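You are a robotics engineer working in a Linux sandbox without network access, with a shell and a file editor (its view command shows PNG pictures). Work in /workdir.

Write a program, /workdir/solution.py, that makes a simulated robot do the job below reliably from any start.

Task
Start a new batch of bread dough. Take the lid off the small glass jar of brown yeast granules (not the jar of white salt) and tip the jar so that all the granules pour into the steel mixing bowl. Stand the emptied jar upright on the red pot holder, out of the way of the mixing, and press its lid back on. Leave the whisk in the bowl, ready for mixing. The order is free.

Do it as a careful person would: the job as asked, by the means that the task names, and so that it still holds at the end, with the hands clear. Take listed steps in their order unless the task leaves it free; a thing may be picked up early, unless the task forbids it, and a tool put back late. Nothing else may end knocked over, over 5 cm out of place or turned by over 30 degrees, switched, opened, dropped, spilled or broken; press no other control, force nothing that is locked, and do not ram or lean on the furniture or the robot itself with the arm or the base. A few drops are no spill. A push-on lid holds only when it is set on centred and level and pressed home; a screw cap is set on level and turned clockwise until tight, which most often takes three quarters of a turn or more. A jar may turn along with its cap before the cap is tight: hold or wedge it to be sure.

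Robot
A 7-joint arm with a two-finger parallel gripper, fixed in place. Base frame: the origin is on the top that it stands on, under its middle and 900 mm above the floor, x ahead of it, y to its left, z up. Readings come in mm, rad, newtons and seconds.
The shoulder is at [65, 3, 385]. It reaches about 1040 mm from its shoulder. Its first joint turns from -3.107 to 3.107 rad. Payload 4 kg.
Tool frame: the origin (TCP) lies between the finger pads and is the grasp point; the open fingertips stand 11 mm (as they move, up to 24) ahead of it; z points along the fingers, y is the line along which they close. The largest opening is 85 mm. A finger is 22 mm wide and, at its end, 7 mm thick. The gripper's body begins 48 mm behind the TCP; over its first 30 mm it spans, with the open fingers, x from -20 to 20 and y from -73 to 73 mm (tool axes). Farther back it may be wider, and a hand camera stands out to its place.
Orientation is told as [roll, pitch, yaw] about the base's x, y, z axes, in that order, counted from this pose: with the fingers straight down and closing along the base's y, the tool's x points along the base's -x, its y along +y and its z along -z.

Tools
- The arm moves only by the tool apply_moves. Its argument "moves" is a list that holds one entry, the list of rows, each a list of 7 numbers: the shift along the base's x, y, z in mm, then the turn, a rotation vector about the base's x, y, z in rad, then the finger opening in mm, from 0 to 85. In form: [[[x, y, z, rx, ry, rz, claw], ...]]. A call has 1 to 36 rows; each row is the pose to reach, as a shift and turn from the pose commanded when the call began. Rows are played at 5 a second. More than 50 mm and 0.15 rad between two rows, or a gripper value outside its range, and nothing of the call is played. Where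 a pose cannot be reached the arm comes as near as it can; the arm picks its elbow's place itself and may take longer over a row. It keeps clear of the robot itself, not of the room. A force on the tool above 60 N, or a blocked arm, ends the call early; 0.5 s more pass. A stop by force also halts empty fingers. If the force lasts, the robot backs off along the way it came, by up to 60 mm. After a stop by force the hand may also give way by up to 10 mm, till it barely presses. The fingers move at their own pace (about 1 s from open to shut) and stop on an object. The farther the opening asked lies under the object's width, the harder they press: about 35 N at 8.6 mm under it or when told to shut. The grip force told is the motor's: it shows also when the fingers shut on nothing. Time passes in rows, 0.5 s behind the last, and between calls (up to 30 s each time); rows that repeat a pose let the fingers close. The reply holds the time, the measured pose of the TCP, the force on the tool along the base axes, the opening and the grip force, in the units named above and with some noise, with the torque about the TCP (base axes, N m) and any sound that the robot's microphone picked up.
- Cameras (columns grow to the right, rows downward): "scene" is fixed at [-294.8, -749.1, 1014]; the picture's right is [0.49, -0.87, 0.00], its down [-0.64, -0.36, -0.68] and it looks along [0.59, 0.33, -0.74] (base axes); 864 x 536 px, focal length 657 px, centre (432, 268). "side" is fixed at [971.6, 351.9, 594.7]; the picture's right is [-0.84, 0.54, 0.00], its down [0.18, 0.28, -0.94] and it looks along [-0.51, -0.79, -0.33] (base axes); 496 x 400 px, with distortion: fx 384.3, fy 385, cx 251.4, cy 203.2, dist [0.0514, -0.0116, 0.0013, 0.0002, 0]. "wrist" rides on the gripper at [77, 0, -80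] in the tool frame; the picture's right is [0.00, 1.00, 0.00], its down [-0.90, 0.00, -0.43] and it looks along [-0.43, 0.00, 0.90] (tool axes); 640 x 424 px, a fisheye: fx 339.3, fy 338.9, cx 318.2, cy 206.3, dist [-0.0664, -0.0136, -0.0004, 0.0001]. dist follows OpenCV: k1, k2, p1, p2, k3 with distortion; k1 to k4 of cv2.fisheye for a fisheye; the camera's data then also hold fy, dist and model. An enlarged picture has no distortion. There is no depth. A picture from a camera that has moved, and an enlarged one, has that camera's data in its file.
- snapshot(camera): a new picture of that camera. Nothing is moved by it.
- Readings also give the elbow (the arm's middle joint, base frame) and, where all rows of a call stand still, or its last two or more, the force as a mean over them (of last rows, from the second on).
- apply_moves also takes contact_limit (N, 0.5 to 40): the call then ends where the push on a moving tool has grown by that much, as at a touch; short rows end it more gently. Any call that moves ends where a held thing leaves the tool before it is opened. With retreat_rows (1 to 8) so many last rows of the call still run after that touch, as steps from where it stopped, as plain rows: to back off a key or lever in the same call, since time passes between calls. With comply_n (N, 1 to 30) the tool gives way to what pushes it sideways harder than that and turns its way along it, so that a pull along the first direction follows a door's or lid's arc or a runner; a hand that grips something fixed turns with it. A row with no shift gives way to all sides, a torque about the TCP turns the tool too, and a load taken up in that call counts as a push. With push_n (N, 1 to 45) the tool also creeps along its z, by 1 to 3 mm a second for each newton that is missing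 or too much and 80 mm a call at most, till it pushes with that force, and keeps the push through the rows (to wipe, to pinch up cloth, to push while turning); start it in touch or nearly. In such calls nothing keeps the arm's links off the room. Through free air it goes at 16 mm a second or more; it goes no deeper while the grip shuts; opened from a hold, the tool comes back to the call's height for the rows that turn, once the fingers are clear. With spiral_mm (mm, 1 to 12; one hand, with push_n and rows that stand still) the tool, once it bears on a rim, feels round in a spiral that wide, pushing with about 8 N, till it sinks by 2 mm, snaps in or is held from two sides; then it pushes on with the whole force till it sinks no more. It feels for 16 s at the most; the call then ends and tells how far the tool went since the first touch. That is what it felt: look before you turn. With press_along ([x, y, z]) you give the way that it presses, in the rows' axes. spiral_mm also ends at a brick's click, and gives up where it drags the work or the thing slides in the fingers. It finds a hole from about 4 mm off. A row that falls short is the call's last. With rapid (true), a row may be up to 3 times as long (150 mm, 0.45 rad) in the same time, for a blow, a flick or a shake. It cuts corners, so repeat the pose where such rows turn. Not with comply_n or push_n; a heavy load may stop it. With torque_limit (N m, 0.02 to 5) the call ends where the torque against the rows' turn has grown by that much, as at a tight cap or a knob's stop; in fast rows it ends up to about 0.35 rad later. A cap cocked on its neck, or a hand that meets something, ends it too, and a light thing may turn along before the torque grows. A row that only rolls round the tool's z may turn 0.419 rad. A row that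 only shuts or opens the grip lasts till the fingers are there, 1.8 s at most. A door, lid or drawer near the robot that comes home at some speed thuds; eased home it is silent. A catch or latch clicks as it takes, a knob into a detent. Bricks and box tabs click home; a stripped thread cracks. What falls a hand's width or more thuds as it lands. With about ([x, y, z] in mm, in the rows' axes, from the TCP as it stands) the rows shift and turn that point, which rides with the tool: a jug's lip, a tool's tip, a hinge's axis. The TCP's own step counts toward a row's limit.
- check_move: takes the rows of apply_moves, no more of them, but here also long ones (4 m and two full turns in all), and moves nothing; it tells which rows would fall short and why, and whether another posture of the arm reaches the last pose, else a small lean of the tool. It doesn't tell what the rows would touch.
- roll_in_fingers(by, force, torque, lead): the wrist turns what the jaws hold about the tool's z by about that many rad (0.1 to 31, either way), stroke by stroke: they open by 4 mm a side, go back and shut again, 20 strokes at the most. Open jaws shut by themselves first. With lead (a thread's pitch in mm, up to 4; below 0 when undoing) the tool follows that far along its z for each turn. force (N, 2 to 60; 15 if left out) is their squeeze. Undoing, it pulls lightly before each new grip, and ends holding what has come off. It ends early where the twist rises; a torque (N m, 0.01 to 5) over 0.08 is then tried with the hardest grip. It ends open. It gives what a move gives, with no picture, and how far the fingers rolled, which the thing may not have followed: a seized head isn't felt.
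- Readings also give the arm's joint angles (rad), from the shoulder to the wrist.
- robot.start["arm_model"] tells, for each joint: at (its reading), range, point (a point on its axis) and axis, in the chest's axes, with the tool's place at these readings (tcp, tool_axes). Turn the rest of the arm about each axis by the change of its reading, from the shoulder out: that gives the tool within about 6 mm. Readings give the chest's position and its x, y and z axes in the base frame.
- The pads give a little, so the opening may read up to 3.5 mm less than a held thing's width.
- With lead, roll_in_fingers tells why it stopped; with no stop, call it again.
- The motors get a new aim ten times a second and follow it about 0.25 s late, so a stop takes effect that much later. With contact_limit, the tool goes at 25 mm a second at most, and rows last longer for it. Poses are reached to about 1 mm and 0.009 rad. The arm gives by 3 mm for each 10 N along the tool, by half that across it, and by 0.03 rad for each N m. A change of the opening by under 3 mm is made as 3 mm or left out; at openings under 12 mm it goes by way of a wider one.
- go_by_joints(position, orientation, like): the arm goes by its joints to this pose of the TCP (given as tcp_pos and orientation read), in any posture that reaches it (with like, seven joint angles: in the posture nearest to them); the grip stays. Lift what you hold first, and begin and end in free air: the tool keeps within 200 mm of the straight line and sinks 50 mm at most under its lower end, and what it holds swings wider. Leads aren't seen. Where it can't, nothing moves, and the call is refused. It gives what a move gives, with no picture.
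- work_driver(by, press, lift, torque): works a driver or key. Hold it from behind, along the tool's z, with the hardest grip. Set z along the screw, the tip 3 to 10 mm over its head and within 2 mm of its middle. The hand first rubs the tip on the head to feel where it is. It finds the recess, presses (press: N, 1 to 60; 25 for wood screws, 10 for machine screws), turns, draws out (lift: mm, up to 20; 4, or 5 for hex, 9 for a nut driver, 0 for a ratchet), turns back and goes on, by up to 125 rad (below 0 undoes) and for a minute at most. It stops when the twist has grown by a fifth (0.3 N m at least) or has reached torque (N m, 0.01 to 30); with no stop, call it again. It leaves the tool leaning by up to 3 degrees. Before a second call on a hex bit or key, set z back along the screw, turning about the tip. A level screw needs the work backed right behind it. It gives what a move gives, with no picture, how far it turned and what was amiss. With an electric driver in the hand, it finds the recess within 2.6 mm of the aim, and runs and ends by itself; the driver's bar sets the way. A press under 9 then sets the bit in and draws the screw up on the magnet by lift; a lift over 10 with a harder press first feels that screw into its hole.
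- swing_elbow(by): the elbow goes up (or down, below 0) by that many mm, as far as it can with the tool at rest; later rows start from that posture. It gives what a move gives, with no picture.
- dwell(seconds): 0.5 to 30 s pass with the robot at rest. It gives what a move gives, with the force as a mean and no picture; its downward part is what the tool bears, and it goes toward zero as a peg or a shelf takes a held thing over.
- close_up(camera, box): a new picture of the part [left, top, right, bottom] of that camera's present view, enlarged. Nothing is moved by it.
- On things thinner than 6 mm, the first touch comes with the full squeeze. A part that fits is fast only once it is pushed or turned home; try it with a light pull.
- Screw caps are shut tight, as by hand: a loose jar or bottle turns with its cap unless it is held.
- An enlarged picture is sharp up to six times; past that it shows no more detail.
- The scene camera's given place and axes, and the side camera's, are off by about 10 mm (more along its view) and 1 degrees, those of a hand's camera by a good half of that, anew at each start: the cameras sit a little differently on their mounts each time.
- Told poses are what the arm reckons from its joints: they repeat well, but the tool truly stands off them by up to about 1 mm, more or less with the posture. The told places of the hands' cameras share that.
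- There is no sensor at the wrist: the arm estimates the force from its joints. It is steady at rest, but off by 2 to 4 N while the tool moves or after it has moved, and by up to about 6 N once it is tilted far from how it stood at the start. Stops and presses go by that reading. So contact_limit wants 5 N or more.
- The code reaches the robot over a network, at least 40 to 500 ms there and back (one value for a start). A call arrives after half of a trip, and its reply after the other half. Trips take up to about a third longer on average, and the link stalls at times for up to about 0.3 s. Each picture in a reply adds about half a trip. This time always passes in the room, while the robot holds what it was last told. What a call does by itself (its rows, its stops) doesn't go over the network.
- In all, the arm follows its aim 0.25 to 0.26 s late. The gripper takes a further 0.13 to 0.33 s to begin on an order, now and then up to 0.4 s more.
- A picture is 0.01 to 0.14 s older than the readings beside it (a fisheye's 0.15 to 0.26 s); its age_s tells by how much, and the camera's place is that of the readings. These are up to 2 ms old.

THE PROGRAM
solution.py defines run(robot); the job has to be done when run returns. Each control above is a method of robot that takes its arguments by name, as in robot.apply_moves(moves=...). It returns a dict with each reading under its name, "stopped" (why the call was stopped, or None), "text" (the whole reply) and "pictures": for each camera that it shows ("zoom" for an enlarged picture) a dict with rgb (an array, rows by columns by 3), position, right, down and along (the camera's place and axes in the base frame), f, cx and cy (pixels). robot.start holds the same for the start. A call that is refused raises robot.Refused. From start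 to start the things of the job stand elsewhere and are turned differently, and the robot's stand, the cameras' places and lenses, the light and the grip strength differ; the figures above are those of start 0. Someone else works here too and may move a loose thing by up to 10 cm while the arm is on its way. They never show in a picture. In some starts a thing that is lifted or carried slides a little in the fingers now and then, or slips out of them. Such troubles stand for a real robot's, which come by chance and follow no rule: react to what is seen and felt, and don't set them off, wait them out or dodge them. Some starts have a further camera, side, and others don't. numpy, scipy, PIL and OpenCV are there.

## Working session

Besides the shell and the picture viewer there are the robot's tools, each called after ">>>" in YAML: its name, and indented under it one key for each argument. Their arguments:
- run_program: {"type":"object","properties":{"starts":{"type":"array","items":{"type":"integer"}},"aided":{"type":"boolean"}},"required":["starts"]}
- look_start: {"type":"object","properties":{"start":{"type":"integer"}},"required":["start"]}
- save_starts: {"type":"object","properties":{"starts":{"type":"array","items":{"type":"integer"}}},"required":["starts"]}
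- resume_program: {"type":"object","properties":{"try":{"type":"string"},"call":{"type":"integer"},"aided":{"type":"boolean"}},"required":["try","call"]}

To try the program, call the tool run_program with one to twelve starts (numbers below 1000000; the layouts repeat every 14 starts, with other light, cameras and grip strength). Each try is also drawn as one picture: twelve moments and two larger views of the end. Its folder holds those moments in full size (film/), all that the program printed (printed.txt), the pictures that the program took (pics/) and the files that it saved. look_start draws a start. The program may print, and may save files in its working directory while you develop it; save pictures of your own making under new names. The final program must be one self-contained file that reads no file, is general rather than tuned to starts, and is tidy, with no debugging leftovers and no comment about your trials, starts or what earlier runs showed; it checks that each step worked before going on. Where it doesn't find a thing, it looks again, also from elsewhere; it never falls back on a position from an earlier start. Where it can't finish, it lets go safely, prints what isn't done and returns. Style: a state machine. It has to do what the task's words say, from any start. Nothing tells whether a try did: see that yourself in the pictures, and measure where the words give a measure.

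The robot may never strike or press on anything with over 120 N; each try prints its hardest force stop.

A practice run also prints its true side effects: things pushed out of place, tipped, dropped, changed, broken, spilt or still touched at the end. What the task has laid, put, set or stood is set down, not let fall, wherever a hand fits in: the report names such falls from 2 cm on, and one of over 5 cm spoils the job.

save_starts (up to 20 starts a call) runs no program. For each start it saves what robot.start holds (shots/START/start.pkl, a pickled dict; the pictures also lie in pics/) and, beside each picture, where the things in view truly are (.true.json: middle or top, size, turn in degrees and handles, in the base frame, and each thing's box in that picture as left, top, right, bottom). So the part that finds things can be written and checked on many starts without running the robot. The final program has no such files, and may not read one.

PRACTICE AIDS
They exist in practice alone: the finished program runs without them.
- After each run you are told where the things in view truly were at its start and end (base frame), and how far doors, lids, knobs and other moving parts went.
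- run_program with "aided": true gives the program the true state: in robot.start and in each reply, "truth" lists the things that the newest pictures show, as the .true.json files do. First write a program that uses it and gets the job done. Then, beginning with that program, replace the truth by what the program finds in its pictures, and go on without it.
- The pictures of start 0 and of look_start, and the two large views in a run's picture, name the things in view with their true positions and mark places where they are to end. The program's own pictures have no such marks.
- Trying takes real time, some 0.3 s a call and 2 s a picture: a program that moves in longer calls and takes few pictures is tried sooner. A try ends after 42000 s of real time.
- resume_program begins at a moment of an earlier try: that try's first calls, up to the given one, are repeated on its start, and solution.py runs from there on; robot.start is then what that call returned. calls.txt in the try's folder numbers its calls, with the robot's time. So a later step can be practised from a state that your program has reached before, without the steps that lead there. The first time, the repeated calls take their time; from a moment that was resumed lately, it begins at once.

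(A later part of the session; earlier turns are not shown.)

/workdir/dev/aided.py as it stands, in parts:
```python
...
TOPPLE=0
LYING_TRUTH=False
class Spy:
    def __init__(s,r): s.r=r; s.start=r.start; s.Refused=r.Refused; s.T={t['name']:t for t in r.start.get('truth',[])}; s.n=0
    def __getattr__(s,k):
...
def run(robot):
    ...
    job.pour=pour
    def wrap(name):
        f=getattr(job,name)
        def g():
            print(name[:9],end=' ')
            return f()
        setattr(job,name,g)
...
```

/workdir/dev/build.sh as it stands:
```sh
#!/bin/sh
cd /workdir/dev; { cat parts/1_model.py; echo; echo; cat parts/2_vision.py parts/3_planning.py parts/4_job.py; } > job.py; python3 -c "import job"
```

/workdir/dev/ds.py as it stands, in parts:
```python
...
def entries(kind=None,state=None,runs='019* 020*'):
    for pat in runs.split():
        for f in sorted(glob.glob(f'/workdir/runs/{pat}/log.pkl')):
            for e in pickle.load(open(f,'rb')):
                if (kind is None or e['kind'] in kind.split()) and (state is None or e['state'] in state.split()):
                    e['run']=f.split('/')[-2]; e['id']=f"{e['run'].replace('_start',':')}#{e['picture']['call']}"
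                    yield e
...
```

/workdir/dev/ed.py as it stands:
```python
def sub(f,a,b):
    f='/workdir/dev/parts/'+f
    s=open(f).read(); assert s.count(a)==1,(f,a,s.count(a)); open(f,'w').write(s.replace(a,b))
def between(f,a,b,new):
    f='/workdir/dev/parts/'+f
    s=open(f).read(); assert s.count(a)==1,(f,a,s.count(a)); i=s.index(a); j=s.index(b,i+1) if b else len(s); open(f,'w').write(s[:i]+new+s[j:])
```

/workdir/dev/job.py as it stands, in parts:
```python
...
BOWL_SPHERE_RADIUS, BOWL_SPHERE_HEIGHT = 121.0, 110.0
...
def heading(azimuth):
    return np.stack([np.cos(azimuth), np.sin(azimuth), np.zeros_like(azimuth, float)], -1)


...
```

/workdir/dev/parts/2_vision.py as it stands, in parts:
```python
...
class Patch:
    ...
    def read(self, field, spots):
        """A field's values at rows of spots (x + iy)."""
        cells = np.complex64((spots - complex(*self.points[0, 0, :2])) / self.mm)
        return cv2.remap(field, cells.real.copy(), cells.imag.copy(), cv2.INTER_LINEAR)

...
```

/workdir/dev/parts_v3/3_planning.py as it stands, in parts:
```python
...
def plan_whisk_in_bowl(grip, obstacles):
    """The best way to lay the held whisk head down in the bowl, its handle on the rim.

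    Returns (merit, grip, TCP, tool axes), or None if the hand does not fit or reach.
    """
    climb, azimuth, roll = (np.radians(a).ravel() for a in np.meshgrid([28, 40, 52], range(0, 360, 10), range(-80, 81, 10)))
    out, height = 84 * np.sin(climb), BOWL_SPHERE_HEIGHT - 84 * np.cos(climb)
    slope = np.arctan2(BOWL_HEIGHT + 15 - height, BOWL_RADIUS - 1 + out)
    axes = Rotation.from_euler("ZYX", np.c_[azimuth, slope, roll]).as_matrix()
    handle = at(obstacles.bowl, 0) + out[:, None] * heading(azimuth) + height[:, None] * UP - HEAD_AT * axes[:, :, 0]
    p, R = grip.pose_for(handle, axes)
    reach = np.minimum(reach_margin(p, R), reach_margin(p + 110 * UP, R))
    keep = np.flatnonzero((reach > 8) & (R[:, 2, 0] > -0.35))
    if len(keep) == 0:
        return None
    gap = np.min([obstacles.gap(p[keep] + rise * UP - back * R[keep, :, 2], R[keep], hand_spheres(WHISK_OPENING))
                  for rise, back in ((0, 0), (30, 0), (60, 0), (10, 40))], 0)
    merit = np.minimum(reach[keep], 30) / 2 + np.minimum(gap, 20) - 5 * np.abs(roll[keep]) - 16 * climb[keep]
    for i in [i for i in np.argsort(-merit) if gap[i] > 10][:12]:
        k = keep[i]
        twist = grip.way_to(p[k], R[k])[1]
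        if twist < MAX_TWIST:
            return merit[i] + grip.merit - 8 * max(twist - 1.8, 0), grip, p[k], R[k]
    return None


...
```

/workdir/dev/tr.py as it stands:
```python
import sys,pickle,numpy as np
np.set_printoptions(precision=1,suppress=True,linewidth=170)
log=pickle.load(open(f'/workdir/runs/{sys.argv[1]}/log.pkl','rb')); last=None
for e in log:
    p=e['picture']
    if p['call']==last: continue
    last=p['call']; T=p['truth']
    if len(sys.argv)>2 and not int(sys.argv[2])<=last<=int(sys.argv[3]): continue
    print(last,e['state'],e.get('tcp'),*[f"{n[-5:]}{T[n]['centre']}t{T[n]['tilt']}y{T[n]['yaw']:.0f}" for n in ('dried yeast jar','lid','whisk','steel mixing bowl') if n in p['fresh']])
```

>>> run_program:
  starts: [141,142,143,144,145,146,147]
  aided: true

```text
start 141: the program ran to its end; ended at 369 s after 174 calls; force stops 0; side effects: none; picture: runs/033_start141/film.png
truly, at the start (base frame, mm): dried yeast jar middle [700.0, 0.0, 37.0], turned 180.0 degrees; steel mixing bowl middle [971.0, 57.0, 63.0], turned -179.0 degrees; pot holder middle [342.0, 34.0, 6.0], turned 110.0 degrees; whisk middle [745.0, -230.0, 27.0], turned 180.0 degrees; lid middle [700.0, 0.0, 77.0], turned 180.0 degrees
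truly, at the end (base frame, mm): dried yeast jar middle [356.0, 42.0, 47.0], turned 111.0 degrees; steel mixing bowl middle [973.0, 65.0, 63.0], turned -170.0 degrees; pot holder middle [342.0, 34.0, 6.0], turned 110.0 degrees; whisk middle [983.0, 29.0, 106.0], turned 117.0 degrees; kitchen scale tare button middle [936.0, -167.0, 19.0], slid to -0.0 (shut 0.0, open 2.0); kitchen scale middle [995.0, -250.0, 9.0], turned -177.0 degrees
truly, parts that move: middle bench cupboard drawer slides from 0 (shut) to 475 (open) mm: 0 at the start, 0 to 0 on the way, 0 at the end; kitchen scale tare button slides from 0 (shut) to 2 (open) mm: -0 at the start, -0 to -0 on the way, -0 at the end; top left bench unit drawer slides from 0 (shut) to 475 (open) mm: 0 at the start, 0 to 0 on the way, 0 at the end; dial turns from 0 (shut) to 355 (open) degrees: 0 at the start, 0 to 0 on the way, 0 at the end; second left bench unit drawer slides from 0 (shut) to 475 (open) mm: 0 at the start, 0 to 0 on the way, 0 at the end
survey calibrate open_jar [41 z194.6 heard: pop] park_lid [44 z30.2 ] grip_jar 
   DIFF 56 grip_jar find_open_jar 45.0 [683.   3.  74.] [688.   2.  74.]
pour stand_jar [82 z51.0 ] check_jar fetch_lid set_lid 
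  !! 100 apply_moves [580.9, 76.5, 104.1] [1.1, 1.0, -0.8] 56.8 stopped in row 4: the held thing left the tool; the commanded pose is now the measured one 
set_lid: the lid has left the fingers
inspect_l fetch_lid set_lid [124 z111.8 ] inspect_l press_lid [134 z126.5 heard: snap] pick_whis place_whi check_whi The job is done.
mount [ 8.6 -1.3 -1.5  0.2 -0.1 -0.1]

start 142: the program ran to its end; ended at 311 s after 154 calls; force stops 0; side effects: none; picture: runs/033_start142/film.png
truly, at the start (base frame, mm): dried yeast jar middle [700.0, 0.0, 37.0], turned 180.0 degrees; steel mixing bowl middle [992.0, 42.0, 63.0], turned -101.0 degrees; pot holder middle [293.0, -5.0, 6.0], turned -93.0 degrees; whisk middle [745.0, -230.0, 27.0], turned 180.0 degrees
truly, at the end (base frame, mm): dried yeast jar middle [283.0, -10.0, 48.0], turned 83.0 degrees; steel mixing bowl middle [992.0, 47.0, 63.0], turned -97.0 degrees; pot holder middle [293.0, -5.0, 6.0], turned -93.0 degrees; whisk middle [1003.0, 12.0, 104.0], turned 116.0 degrees; kitchen scale tare button middle [936.0, -167.0, 19.0], slid to -0.0 (shut 0.0, open 2.0); kitchen scale middle [995.0, -250.0, 9.0], turned -177.0 degrees
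truly, parts that move: middle bench cupboard drawer slides from 0 (shut) to 475 (open) mm: 0 at the start, 0 to 0 on the way, 0 at the end; kitchen scale tare button slides from 0 (shut) to 2 (open) mm: -0 at the start, -0 to -0 on the way, -0 at the end; top left bench unit drawer slides from 0 (shut) to 475 (open) mm: 0 at the start, 0 to 0 on the way, 0 at the end; dial turns from 0 (shut) to 355 (open) degrees: 0 at the start, 0 to 0 on the way, 0 at the end; second left bench unit drawer slides from 0 (shut) to 475 (open) mm: 0 at the start, 0 to 0 on the way, 0 at the end
survey calibrate open_jar 
   DIFF 28 open_jar find_pad 130.0 None [293.  -5.  12.]
[39 z195.1 heard: pop] park_lid [42 z30.6 ] grip_jar pour stand_jar [80 z65.5 ] check_jar fetch_lid set_lid [106 z109.6 heard: snap] inspect_l press_lid [114 z126.5 ] pick_whis 
   DIFF 120 pick_whisk find_pad 130.0 None [293.  -5.  12.]
place_whi check_whi The job is done.
mount [ 0.4 -7.7 -4.4 -0.1  0.1  0.3]

start 143: the program ran to its end; ended at 313 s after 160 calls; force stops 0; side effects: none; picture: runs/033_start143/film.png
truly, at the start (base frame, mm): dried yeast jar middle [650.0, 0.0, 37.0], turned 180.0 degrees; steel mixing bowl middle [900.0, -10.0, 63.0], turned 180.0 degrees; pot holder middle [392.0, 30.0, 6.0], turned -157.0 degrees; whisk middle [695.0, -230.0, 27.0], turned 180.0 degrees; dough ball middle [331.0, -347.0, 28.0]; glass baking dish middle [325.0, -381.0, 32.0], turned 83.0 degrees; dough ball middle [271.0, -402.0, 28.0]; dough ball middle [389.0, -351.0, 25.0]; dough ball middle [338.0, -416.0, 27.0]; dough ball middle [252.0, -474.0, 27.0]; dough ball middle [316.0, -488.0, 27.0]
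truly, at the end (base frame, mm): dried yeast jar middle [387.0, 43.0, 47.0], turned 118.0 degrees; steel mixing bowl middle [900.0, -10.0, 63.0], turned -180.0 degrees; pot holder middle [392.0, 30.0, 6.0], turned -157.0 degrees; whisk middle [936.0, -50.0, 98.0], turned 125.0 degrees; kitchen scale middle [945.0, -250.0, 9.0], turned -177.0 degrees
truly, parts that move: middle bench cupboard drawer slides from 0 (shut) to 475 (open) mm: 0 at the start, 0 to 0 on the way, 0 at the end; kitchen scale tare button slides from 0 (shut) to 2 (open) mm: -0 at the start, -0 to -0 on the way, -0 at the end; top left bench unit drawer slides from 0 (shut) to 475 (open) mm: 0 at the start, 0 to 0 on the way, 0 at the end; dial turns from 0 (shut) to 355 (open) degrees: 0 at the start, 0 to 0 on the way, 0 at the end; second left bench unit drawer slides from 0 (shut) to 475 (open) mm: 0 at the start, 0 to 0 on the way, 0 at the end
survey calibrate open_jar [41 z195.0 heard: pop] park_lid [44 z30.5 ] grip_jar pour stand_jar [82 z57.1 ] check_jar fetch_lid set_lid inspect_l press_lid [120 z126.7 heard: snap] pick_whis place_whi check_whi The job is done.
mount [  3.9  -1.4 -12.7  -0.2  -0.1  -0. ]

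start 144: the program ran to its end; ended at 305 s after 158 calls; force stops 0; side effects: none; picture: runs/033_start144/film.png
truly, at the start (base frame, mm): dried yeast jar middle [700.0, 0.0, 37.0], turned 180.0 degrees; steel mixing bowl middle [950.0, -10.0, 63.0], turned 180.0 degrees; pot holder middle [423.0, 21.0, 6.0], turned -147.0 degrees; whisk middle [745.0, -230.0, 27.0], turned 180.0 degrees
truly, at the end (base frame, mm): dried yeast jar middle [417.0, 31.0, 47.0], turned 124.0 degrees; steel mixing bowl middle [950.0, -10.0, 63.0], turned 180.0 degrees; pot holder middle [423.0, 21.0, 6.0], turned -147.0 degrees; whisk middle [986.0, 7.0, 106.0], turned -151.0 degrees; kitchen scale middle [995.0, -250.0, 9.0], turned -177.0 degrees
truly, parts that move: middle bench cupboard drawer slides from 0 (shut) to 475 (open) mm: 0 at the start, 0 to 0 on the way, 0 at the end; kitchen scale tare button slides from 0 (shut) to 2 (open) mm: -0 at the start, -0 to -0 on the way, -0 at the end; top left bench unit drawer slides from 0 (shut) to 475 (open) mm: 0 at the start, 0 to 0 on the way, 0 at the end; dial turns from 0 (shut) to 355 (open) degrees: 0 at the start, 0 to 0 on the way, 0 at the end; second left bench unit drawer slides from 0 (shut) to 475 (open) mm: 0 at the start, 0 to 0 on the way, 0 at the end
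survey calibrate open_jar [41 z194.3 heard: pop] park_lid [44 z30.1 ] grip_jar pour stand_jar [82 z50.3 ] check_jar fetch_lid set_lid [108 z110.4 ] inspect_l press_lid [118 z126.6 heard: snap] pick_whis place_whi check_whi The job is done.
mount [-0.5  5.   4.8  0.1  0.1 -0. ]

start 145: the program ran to its end; ended at 314 s after 154 calls; force stops 0; side effects: none; picture: runs/033_start145/film.png
truly, at the start (base frame, mm): dried yeast jar middle [750.0, 0.0, 37.0], turned 180.0 degrees; steel mixing bowl middle [952.0, 34.0, 63.0], turned 171.0 degrees; pot holder middle [325.0, 9.0, 6.0], turned -132.0 degrees; whisk middle [795.0, -230.0, 27.0], turned 180.0 degrees
truly, at the end (base frame, mm): dried yeast jar middle [317.0, 19.0, 47.0], turned 104.0 degrees; steel mixing bowl middle [952.0, 34.0, 63.0], turned 171.0 degrees; pot holder middle [325.0, 9.0, 6.0], turned -132.0 degrees; whisk middle [984.0, 48.0, 108.0], turned -160.0 degrees; kitchen scale tare button middle [986.0, -167.0, 19.0], slid to -0.0 (shut 0.0, open 2.0)
truly, parts that move: middle bench cupboard drawer slides from 0 (shut) to 475 (open) mm: 0 at the start, 0 to 0 on the way, 0 at the end; kitchen scale tare button slides from 0 (shut) to 2 (open) mm: -0 at the start, -0 to -0 on the way, -0 at the end; top left bench unit drawer slides from 0 (shut) to 475 (open) mm: 0 at the start, 0 to 0 on the way, 0 at the end; dial turns from 0 (shut) to 355 (open) degrees: 0 at the start, 0 to 0 on the way, 0 at the end; second left bench unit drawer slides from 0 (shut) to 475 (open) mm: 0 at the start, 0 to 0 on the way, 0 at the end
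survey calibrate open_jar 
   DIFF 28 open_jar find_pad 130.0 None [325.   9.  12.]
[39 z194.0 heard: pop] park_lid [42 z29.8 ] grip_jar pour stand_jar [80 z51.8 ] check_jar fetch_lid set_lid inspect_l press_lid [114 z126.4 heard: snap] pick_whis 
   DIFF 120 pick_whisk find_pad 130.0 None [325.   9.  12.]
place_whi check_whi The job is done.
mount [-7.1  4.  -3.9 -0.5  0.1 -0.3]

start 146: the program ran to its end; ended at 331 s after 183 calls; force stops 0; side effects: none; picture: runs/033_start146/film.png
truly, at the start (base frame, mm): dried yeast jar middle [750.0, 0.0, 37.0], turned 180.0 degrees; steel mixing bowl middle [1043.0, 25.0, 63.0], turned -173.0 degrees; pot holder middle [530.0, -35.0, 6.0], turned 74.0 degrees; whisk middle [795.0, -230.0, 27.0], turned 180.0 degrees
truly, at the end (base frame, mm): dried yeast jar middle [542.0, -34.0, 47.0], turned 145.0 degrees; steel mixing bowl middle [1043.0, 25.0, 63.0], turned -173.0 degrees; pot holder middle [530.0, -35.0, 6.0], turned 74.0 degrees; whisk middle [1006.0, -16.0, 96.0], turned 44.0 degrees; kitchen scale middle [1045.0, -250.0, 9.0], turned -177.0 degrees
truly, parts that move: middle bench cupboard drawer slides from 0 (shut) to 475 (open) mm: 0 at the start, 0 to 0 on the way, 0 at the end; kitchen scale tare button slides from 0 (shut) to 2 (open) mm: -0 at the start, -0 to -0 on the way, -0 at the end; top left bench unit drawer slides from 0 (shut) to 475 (open) mm: 0 at the start, 0 to 0 on the way, 0 at the end; dial turns from 0 (shut) to 355 (open) degrees: 0 at the start, 0 to 0 on the way, 0 at the end
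survey calibrate open_jar [39 z193.6 heard: pop] park_lid [42 z29.2 ] grip_jar pour stand_jar [80 z51.1 ] check_jar fetch_lid set_lid inspect_l press_lid [114 z126.7 heard: snap] pick_whis lay_whisk pick_whis place_whi check_whi The job is done.
mount [-0.4 -3.   8.6 -0.3  0.7 -0.2]

start 147: the program ran to its end; ended at 343 s after 185 calls; force stops 0; side effects: none; picture: runs/033_start147/film.png
truly, at the start (base frame, mm): dried yeast jar middle [750.0, 0.0, 37.0], turned 180.0 degrees; steel mixing bowl middle [1053.0, 31.0, 63.0], turned -83.0 degrees; pot holder middle [449.0, 15.0, 6.0], turned 78.0 degrees; whisk middle [795.0, -230.0, 27.0], turned 180.0 degrees
truly, at the end (base frame, mm): dried yeast jar middle [461.0, 15.0, 47.0], turned 151.0 degrees; steel mixing bowl middle [1056.0, 33.0, 63.0], turned -82.0 degrees; pot holder middle [449.0, 15.0, 6.0], turned 78.0 degrees; whisk middle [1034.0, -3.0, 104.0], turned 54.0 degrees; kitchen scale middle [1045.0, -250.0, 9.0], turned -177.0 degrees
truly, parts that move: middle bench cupboard drawer slides from 0 (shut) to 475 (open) mm: 0 at the start, 0 to 0 on the way, 0 at the end; kitchen scale tare button slides from 0 (shut) to 2 (open) mm: -0 at the start, -0 to -0 on the way, -0 at the end; top left bench unit drawer slides from 0 (shut) to 475 (open) mm: 0 at the start, 0 to 0 on the way, 0 at the end; dial turns from 0 (shut) to 355 (open) degrees: 0 at the start, 0 to 0 on the way, 0 at the end
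survey calibrate open_jar [39 z193.3 heard: pop] park_lid [42 z29.4 ] grip_jar pour stand_jar [80 z51.2 ] check_jar fetch_lid set_lid inspect_l press_lid [114 z126.6 heard: snap] pick_whis lay_whisk pick_whis 
   DIFF 162 pick_whisk find_whisk 45.0 [701.4  41.5  18. ] [726.2  22.9  14. ]
place_whi 
   DIFF 172 place_whisk find_bowl 130.0 None [1053.   31.  125.]
check_whi The job is done.
mount [ 3.1  0.2 -5.1 -0.1 -0.1 -0.4]
```

```bash
cd /workdir/dev; export PYTHONPATH=.:$PYTHONPATH; python3 tr.py 033_start141 | cut -c1-220 | tail -22; tail -25 ../runs/033_start141/calls.txt | cut -c1-200
```

```text
56 grip_jar [667.5  -2.   98.6] t jar[688.0, 2.0, 37.0]t0y-180 lid[582.0, 75.0, 13.0]t0y-172 whisk[745.0, -230.0, 27.0]t0y180  bowl[971.0, 57.0, 63.0]t0y-179
63 pour [804.1  47.1 308.2] t jar[804.0, 47.0, 306.0]t0y174 lid[582.0, 75.0, 13.0]t0y-172 whisk[745.0, -230.0, 27.0]t0y180  bowl[971.0, 57.0, 63.0]t0y-179
65 pour [869.9  48.4 234.7] t jar[870.0, 48.0, 233.0]t0y-178 lid[582.0, 75.0, 13.0]t0y-172 whisk[745.0, -230.0, 27.0]t0y180  bowl[971.0, 57.0, 63.0]t0y-179
77 stand_jar [252.  246.1 245.2] t jar[252.0, 247.0, 242.0]t0y110 lid[582.0, 75.0, 13.0]t0y-172 whisk[745.0, -230.0, 27.0]t0y180  bowl[971.0, 57.0, 63.0]t0y-179
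81 stand_jar [354.8  41.1 111.5] t jar[355.0, 42.0, 108.0]t0y110 lid[582.0, 75.0, 13.0]t0y-172 whisk[745.0, -230.0, 27.0]t0y180  bowl[971.0, 57.0, 63.0]t0y-179
89 check_jar [347.4   5.5 190.7] t jar[356.0, 42.0, 47.0]t1y111 lid[582.0, 75.0, 13.0]t0y-172 whisk[745.0, -230.0, 27.0]t0y180  bowl[971.0, 57.0, 63.0]t0y-179
90 check_jar None t jar[356.0, 42.0, 47.0]t1y111 lid[582.0, 75.0, 13.0]t0y-172 whisk[745.0, -230.0, 27.0]t0y180  bowl[971.0, 57.0, 63.0]t0y-179
94 fetch_lid [547.3  69.4 159.8] t jar[356.0, 42.0, 47.0]t1y111 lid[582.0, 75.0, 13.0]t0y-172 whisk[745.0, -230.0, 27.0]t0y180  bowl[971.0, 57.0, 63.0]t0y-179
97 fetch_lid [581.4  76.1  56.5] t jar[356.0, 42.0, 47.0]t1y111 lid[582.0, 75.0, 13.0]t0y-172 whisk[745.0, -230.0, 27.0]t0y180  bowl[971.0, 57.0, 63.0]t0y-179
106 inspect_lid [346.3   9.5 196.2] t jar[356.0, 42.0, 47.0]t1y111 lid[583.0, 77.0, 13.0]t0y-170 whisk[745.0, -230.0, 27.0]t0y180  bowl[971.0, 57.0, 63.0]t0y-179
110 fetch_lid [546.3  71.6 160.6] t jar[356.0, 42.0, 47.0]t1y111 lid[583.0, 77.0, 13.0]t0y-170 whisk[745.0, -230.0, 27.0]t0y180  bowl[971.0, 57.0, 63.0]t0y-179
113 fetch_lid [583.   78.2  56.6] t jar[356.0, 42.0, 47.0]t1y111 lid[583.0, 77.0, 13.0]t0y-170 whisk[745.0, -230.0, 27.0]t0y180  bowl[971.0, 57.0, 63.0]t0y-179
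120 set_lid [341.7 133.1 190.2] t jar[356.0, 42.0, 47.0]t1y111 lid[342.0, 133.0, 167.0]t0y101 whisk[745.0, -230.0, 27.0]t0y180  bowl[971.0, 57.0, 63.0]t0y-179
121 set_lid [341.7 133.1 190.2] t jar[356.0, 42.0, 47.0]t1y111 lid[342.0, 133.0, 167.0]t0y101 whisk[745.0, -230.0, 27.0]t0y180  bowl[971.0, 57.0, 63.0]t0y-179
120 set_lid [341.7 133.1 190.2] t jar[356.0, 42.0, 47.0]t1y111 lid[342.0, 133.0, 167.0]t0y101 whisk[745.0, -230.0, 27.0]t0y180  bowl[971.0, 57.0, 63.0]t0y-179
130 inspect_lid [347.1   6.4 196.7] t jar[356.0, 41.0, 47.0]t1y111 lid[356.0, 41.0, 89.0]t1y101 whisk[745.0, -230.0, 27.0]t0y180  bowl[971.0, 57.0, 63.0]t0y-179
140 pick_whisk [684.8  -2.6 494.9] t jar[356.0, 42.0, 47.0]t1y111 whisk[745.0, -230.0, 27.0]t0y180  bowl[971.0, 57.0, 63.0]t0y-179
143 pick_whisk [900.6  53.  305.5] t jar[356.0, 42.0, 47.0]t1y111 whisk[745.0, -230.0, 27.0]t0y180  bowl[971.0, 57.0, 63.0]t0y-179
146 pick_whisk [ 681.2 -203.3  242.9] t jar[356.0, 42.0, 47.0]t1y111 lid[356.0, 41.0, 88.0]t1y101 whisk[745.0, -230.0, 27.0]t0y180  bowl[971.0, 57.0, 63.0]t0y-179
151 pick_whisk [ 798.2 -227.6   67.7] t jar[356.0, 42.0, 47.0]t1y111 lid[1070.0, -490.0, 77.0]t0y180 whisk[745.0, -230.0, 27.0]t0y180  bowl[971.0, 57.0, 63.0]t0y-179
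161 place_whisk [922.6 106.5 289.8] t jar[356.0, 42.0, 47.0]t1y111 whisk[902.0, 149.0, 265.0]t44y117  bowl[971.0, 57.0, 63.0]t0y-179
173 check_whisk [898.6  53.  305.2] t jar[356.0, 42.0, 47.0]t1y111 whisk[983.0, 29.0, 106.0]t41y117  bowl[973.0, 65.0, 63.0]t0y-170
150 325.2 s apply_moves
151 325.4 s snapshot
152 327.8 s apply_moves
153 330.7 s apply_moves
154 332.7 s apply_moves
155 334.2 s apply_moves
156 336.1 s apply_moves
157 340.1 s apply_moves
158 341.5 s apply_moves
159 341.7 s snapshot
160 344.0 s apply_moves
161 344.2 s snapshot
162 346.1 s apply_moves
163 347.7 s apply_moves
164 349.6 s apply_moves
165 352.1 s apply_moves
166 353.9 s apply_moves
167 355.6 s apply_moves
168 357.3 s apply_moves
169 358.8 s apply_moves
170 360.9 s apply_moves
171 365.7 s go_by_joints
172 367.1 s apply_moves
173 367.3 s snapshot
174 368.7 s apply_moves
```

View /workdir/runs/033_start141/film.png

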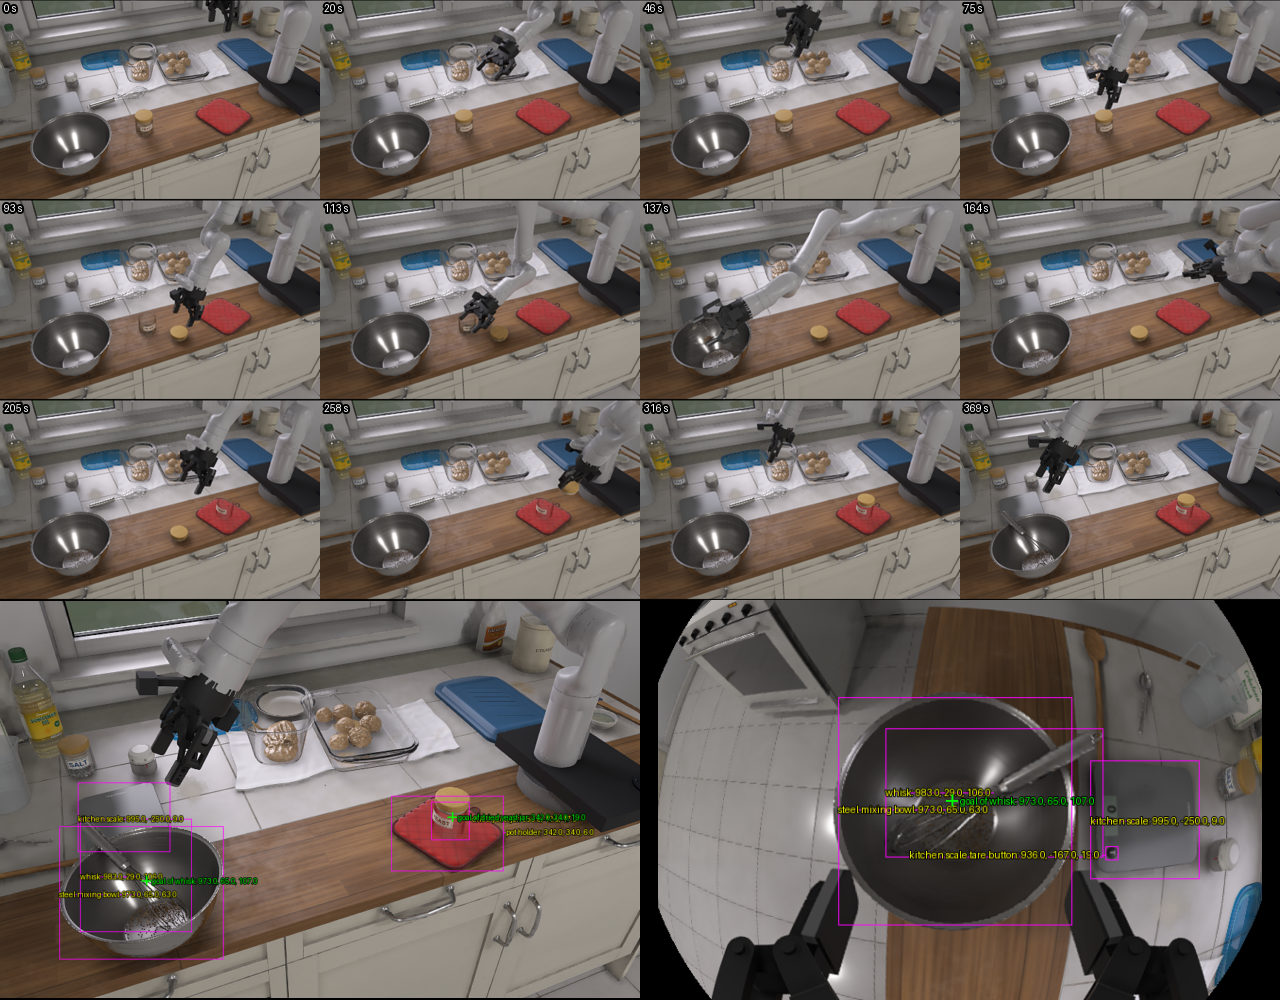

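```bash
cd /workdir/dev; export PYTHONPATH=.:$PYTHONPATH; cat > /tmp/t2.py <<'EOF'
from ds import *
import collections
R=collections.OrderedDict()
for e in entries(None,None,'028* 029* 030* 031* 032* 033*'):
    T=e['picture']['truth']
    if 'steel mixing bowl' in T: R.setdefault(e['run'],[]).append((e['state'],T['steel mixing bowl']['centre'],T['steel mixing bowl']['yaw'],T.get('whisk')))
for r,L in R.items():
    a,b=L[0],L[-1]; pw=[x for x in L if x[0]=='place_whisk']
    d=np.array(b[1])-a[1]; dy=(b[2]-a[2]+180)%360-180
    print(r,int(r.split('start')[1])%14,d[:2],round(dy),'| held tilt',pw and pw[-1][3]['tilt'],pw and round(pw[-1][3]['yaw']),'end',np.array(b[3]['centre'])-b[1],b[3]['tilt'],round(b[3]['yaw']))
EOF
python3 /tmp/t2.py
```

```text
028_start100 2 [0. 0.] 0 | held tilt 47 117 end [ 23. -29.  43.] 29 122
028_start104 6 [0. 0.] 0 | held tilt 67 -67 end [-15.  52.  35.] 46 -68
028_start105 7 [0. 0.] 0 | held tilt 67 -57 end [-24.  48.  35.] 43 -58
028_start110 12 [0. 0.] 0 | held tilt 37 -80 end [ 5. 40. 40.] 58 -88
028_start111 13 [0. 0.] 0 | held tilt 53 127 end [ 31. -46.  33.] 52 126
028_start99 1 [0. 0.] 0 | held tilt 47 117 end [ 28. -25.  42.] 46 127
029_start113 1 [-2.  3.] 2 | held tilt 48 117 end [ 11. -33.  42.] 48 117
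029_start114 2 [0. 0.] 1 | held tilt 47 117 end [ 13. -32.  43.] 40 118
029_start115 3 [-2. -2.] 0 | held tilt 41 -130 end [31. 40. 38.] 39 -130
029_start116 4 [0. 0.] 0 | held tilt 27 179 end [43. -2. 40.] 31 179
030_start117 5 [-1. -1.] -1 | held tilt 30 -160 end [32. 13. 45.] 31 -160
030_start118 6 [2. 1.] 1 | held tilt 66 46 end [-32. -30.  38.] 55 47
030_start119 7 [1. 1.] -1 | held tilt 66 46 end [-29. -35.  39.] 45 46
030_start120 8 [ 0. -1.] 0 | held tilt 44 -148 end [45. 27. 36.] 43 -148
030_start121 9 [-2.  5.] 2 | held tilt 60 113 end [ 25. -50.  33.] 58 114
030_start122 10 [-2.  5.] 2 | held tilt 47 117 end [ 11. -33.  43.] 45 117
030_start123 11 [0. 0.] 0 | held tilt 45 125 end [ 36. -40.  35.] 43 125
030_start124 12 [ 2. -3.] -2 | held tilt 34 -80 end [-10.  33.  44.] 36 -80
030_start125 13 [0. 0.] 0 | held tilt 52 127 end [ 31. -46.  33.] 55 126
030_start126 0 [3. 2.] 1 | held tilt 84 25 end [-49. -21.  32.] 83 25
031_start127 1 [0. 5.] 4 | held tilt 48 116 end [ 11. -34.  43.] 45 117
031_start128 2 [-1.  1.] 1 | held tilt 47 117 end [ 17. -28.  45.] 26 120
031_start131 5 [-5. -5.] -3 | held tilt 48 -147 end [29. 24. 42.] 50 -147
031_start134 8 [ 0. -2.] 0 | held tilt 41 -119 end [24. 47. 34.] 46 -118
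032_start129 3 [0. 0.] 0 | held tilt [] [] end [-205. -220.  -36.] 0 180
032_start133 7 [0. 0.] 0 | held tilt 65 46 end [-38. -41.  33.] 56 47
032_start135 9 [0. 0.] 0 | held tilt 52 -48 end [-34.  43.  34.] 49 -46
032_start136 10 [0. 0.] 0 | held tilt 48 -127 end [27. 32. 40.] 43 -128
032_start139 13 [-3.  4.] 2 | held tilt 53 127 end [ 25. -44.  36.] 54 127
032_start140 0 [0. 0.] 0 | held tilt 84 25 end [-50. -19.  33.] 72 26
033_start141 1 [2. 8.] 9 | held tilt 44 117 end [ 10. -36.  43.] 41 117
033_start142 2 [0. 5.] 4 | held tilt 47 117 end [ 11. -35.  41.] 49 116
033_start143 3 [0. 0.] 0 | held tilt 44 126 end [ 36. -40.  35.] 39 125
033_start144 4 [0. 0.] 0 | held tilt 33 -150 end [36. 17. 43.] 29 -151
033_start145 5 [0. 0.] 0 | held tilt 33 -160 end [32. 14. 45.] 32 -160
033_start146 6 [0. 0.] 0 | held tilt 65 46 end [-37. -41.  33.] 53 44
033_start147 7 [3. 2.] 1 | held tilt 65 46 end [-22. -36.  41.] 31 54
```

```bash
cd /workdir/dev; export PYTHONPATH=.:$PYTHONPATH; cat > /tmp/e2.py <<'EOF'
from ed import *
sub('3_planning.py','out, height = 84 * np.sin(climb), BOWL_SPHERE_HEIGHT - 84 * np.cos(climb)','out, height = 80 * np.sin(climb), BOWL_SPHERE_HEIGHT - 80 * np.cos(climb)')
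s=open('aided.py').read()
s=s.replace("LYING_TRUTH=False\n","LYING_TRUTH=False\nMISPLACE=0.5\n")
s=s.replace("    def wrap(name):","""    real_locate=job.locate; faked=set()
    def locate(thing,*a,**k):
        v=real_locate(thing,*a,**k); key=(job.state,thing.name)
        if key not in faked and job.state in('open_jar','grip_jar','pour','stand_jar','fetch_lid','pick_whisk'):
            faked.add(key)
            if rng.random()<MISPLACE:
                d=rng.uniform(20,100)*J.heading(rng.uniform(0,6.3)); thing.place=thing.place+d; print(f'<{thing.name} {d[:2]}>',end=' ')
        return v
    job.locate=locate
    def wrap(name):""")
open('aided.py','w').write(s)
EOF
python3 /tmp/e2.py; sh build.sh; cp aided.py ../solution.py
```

```text
(no output)
```

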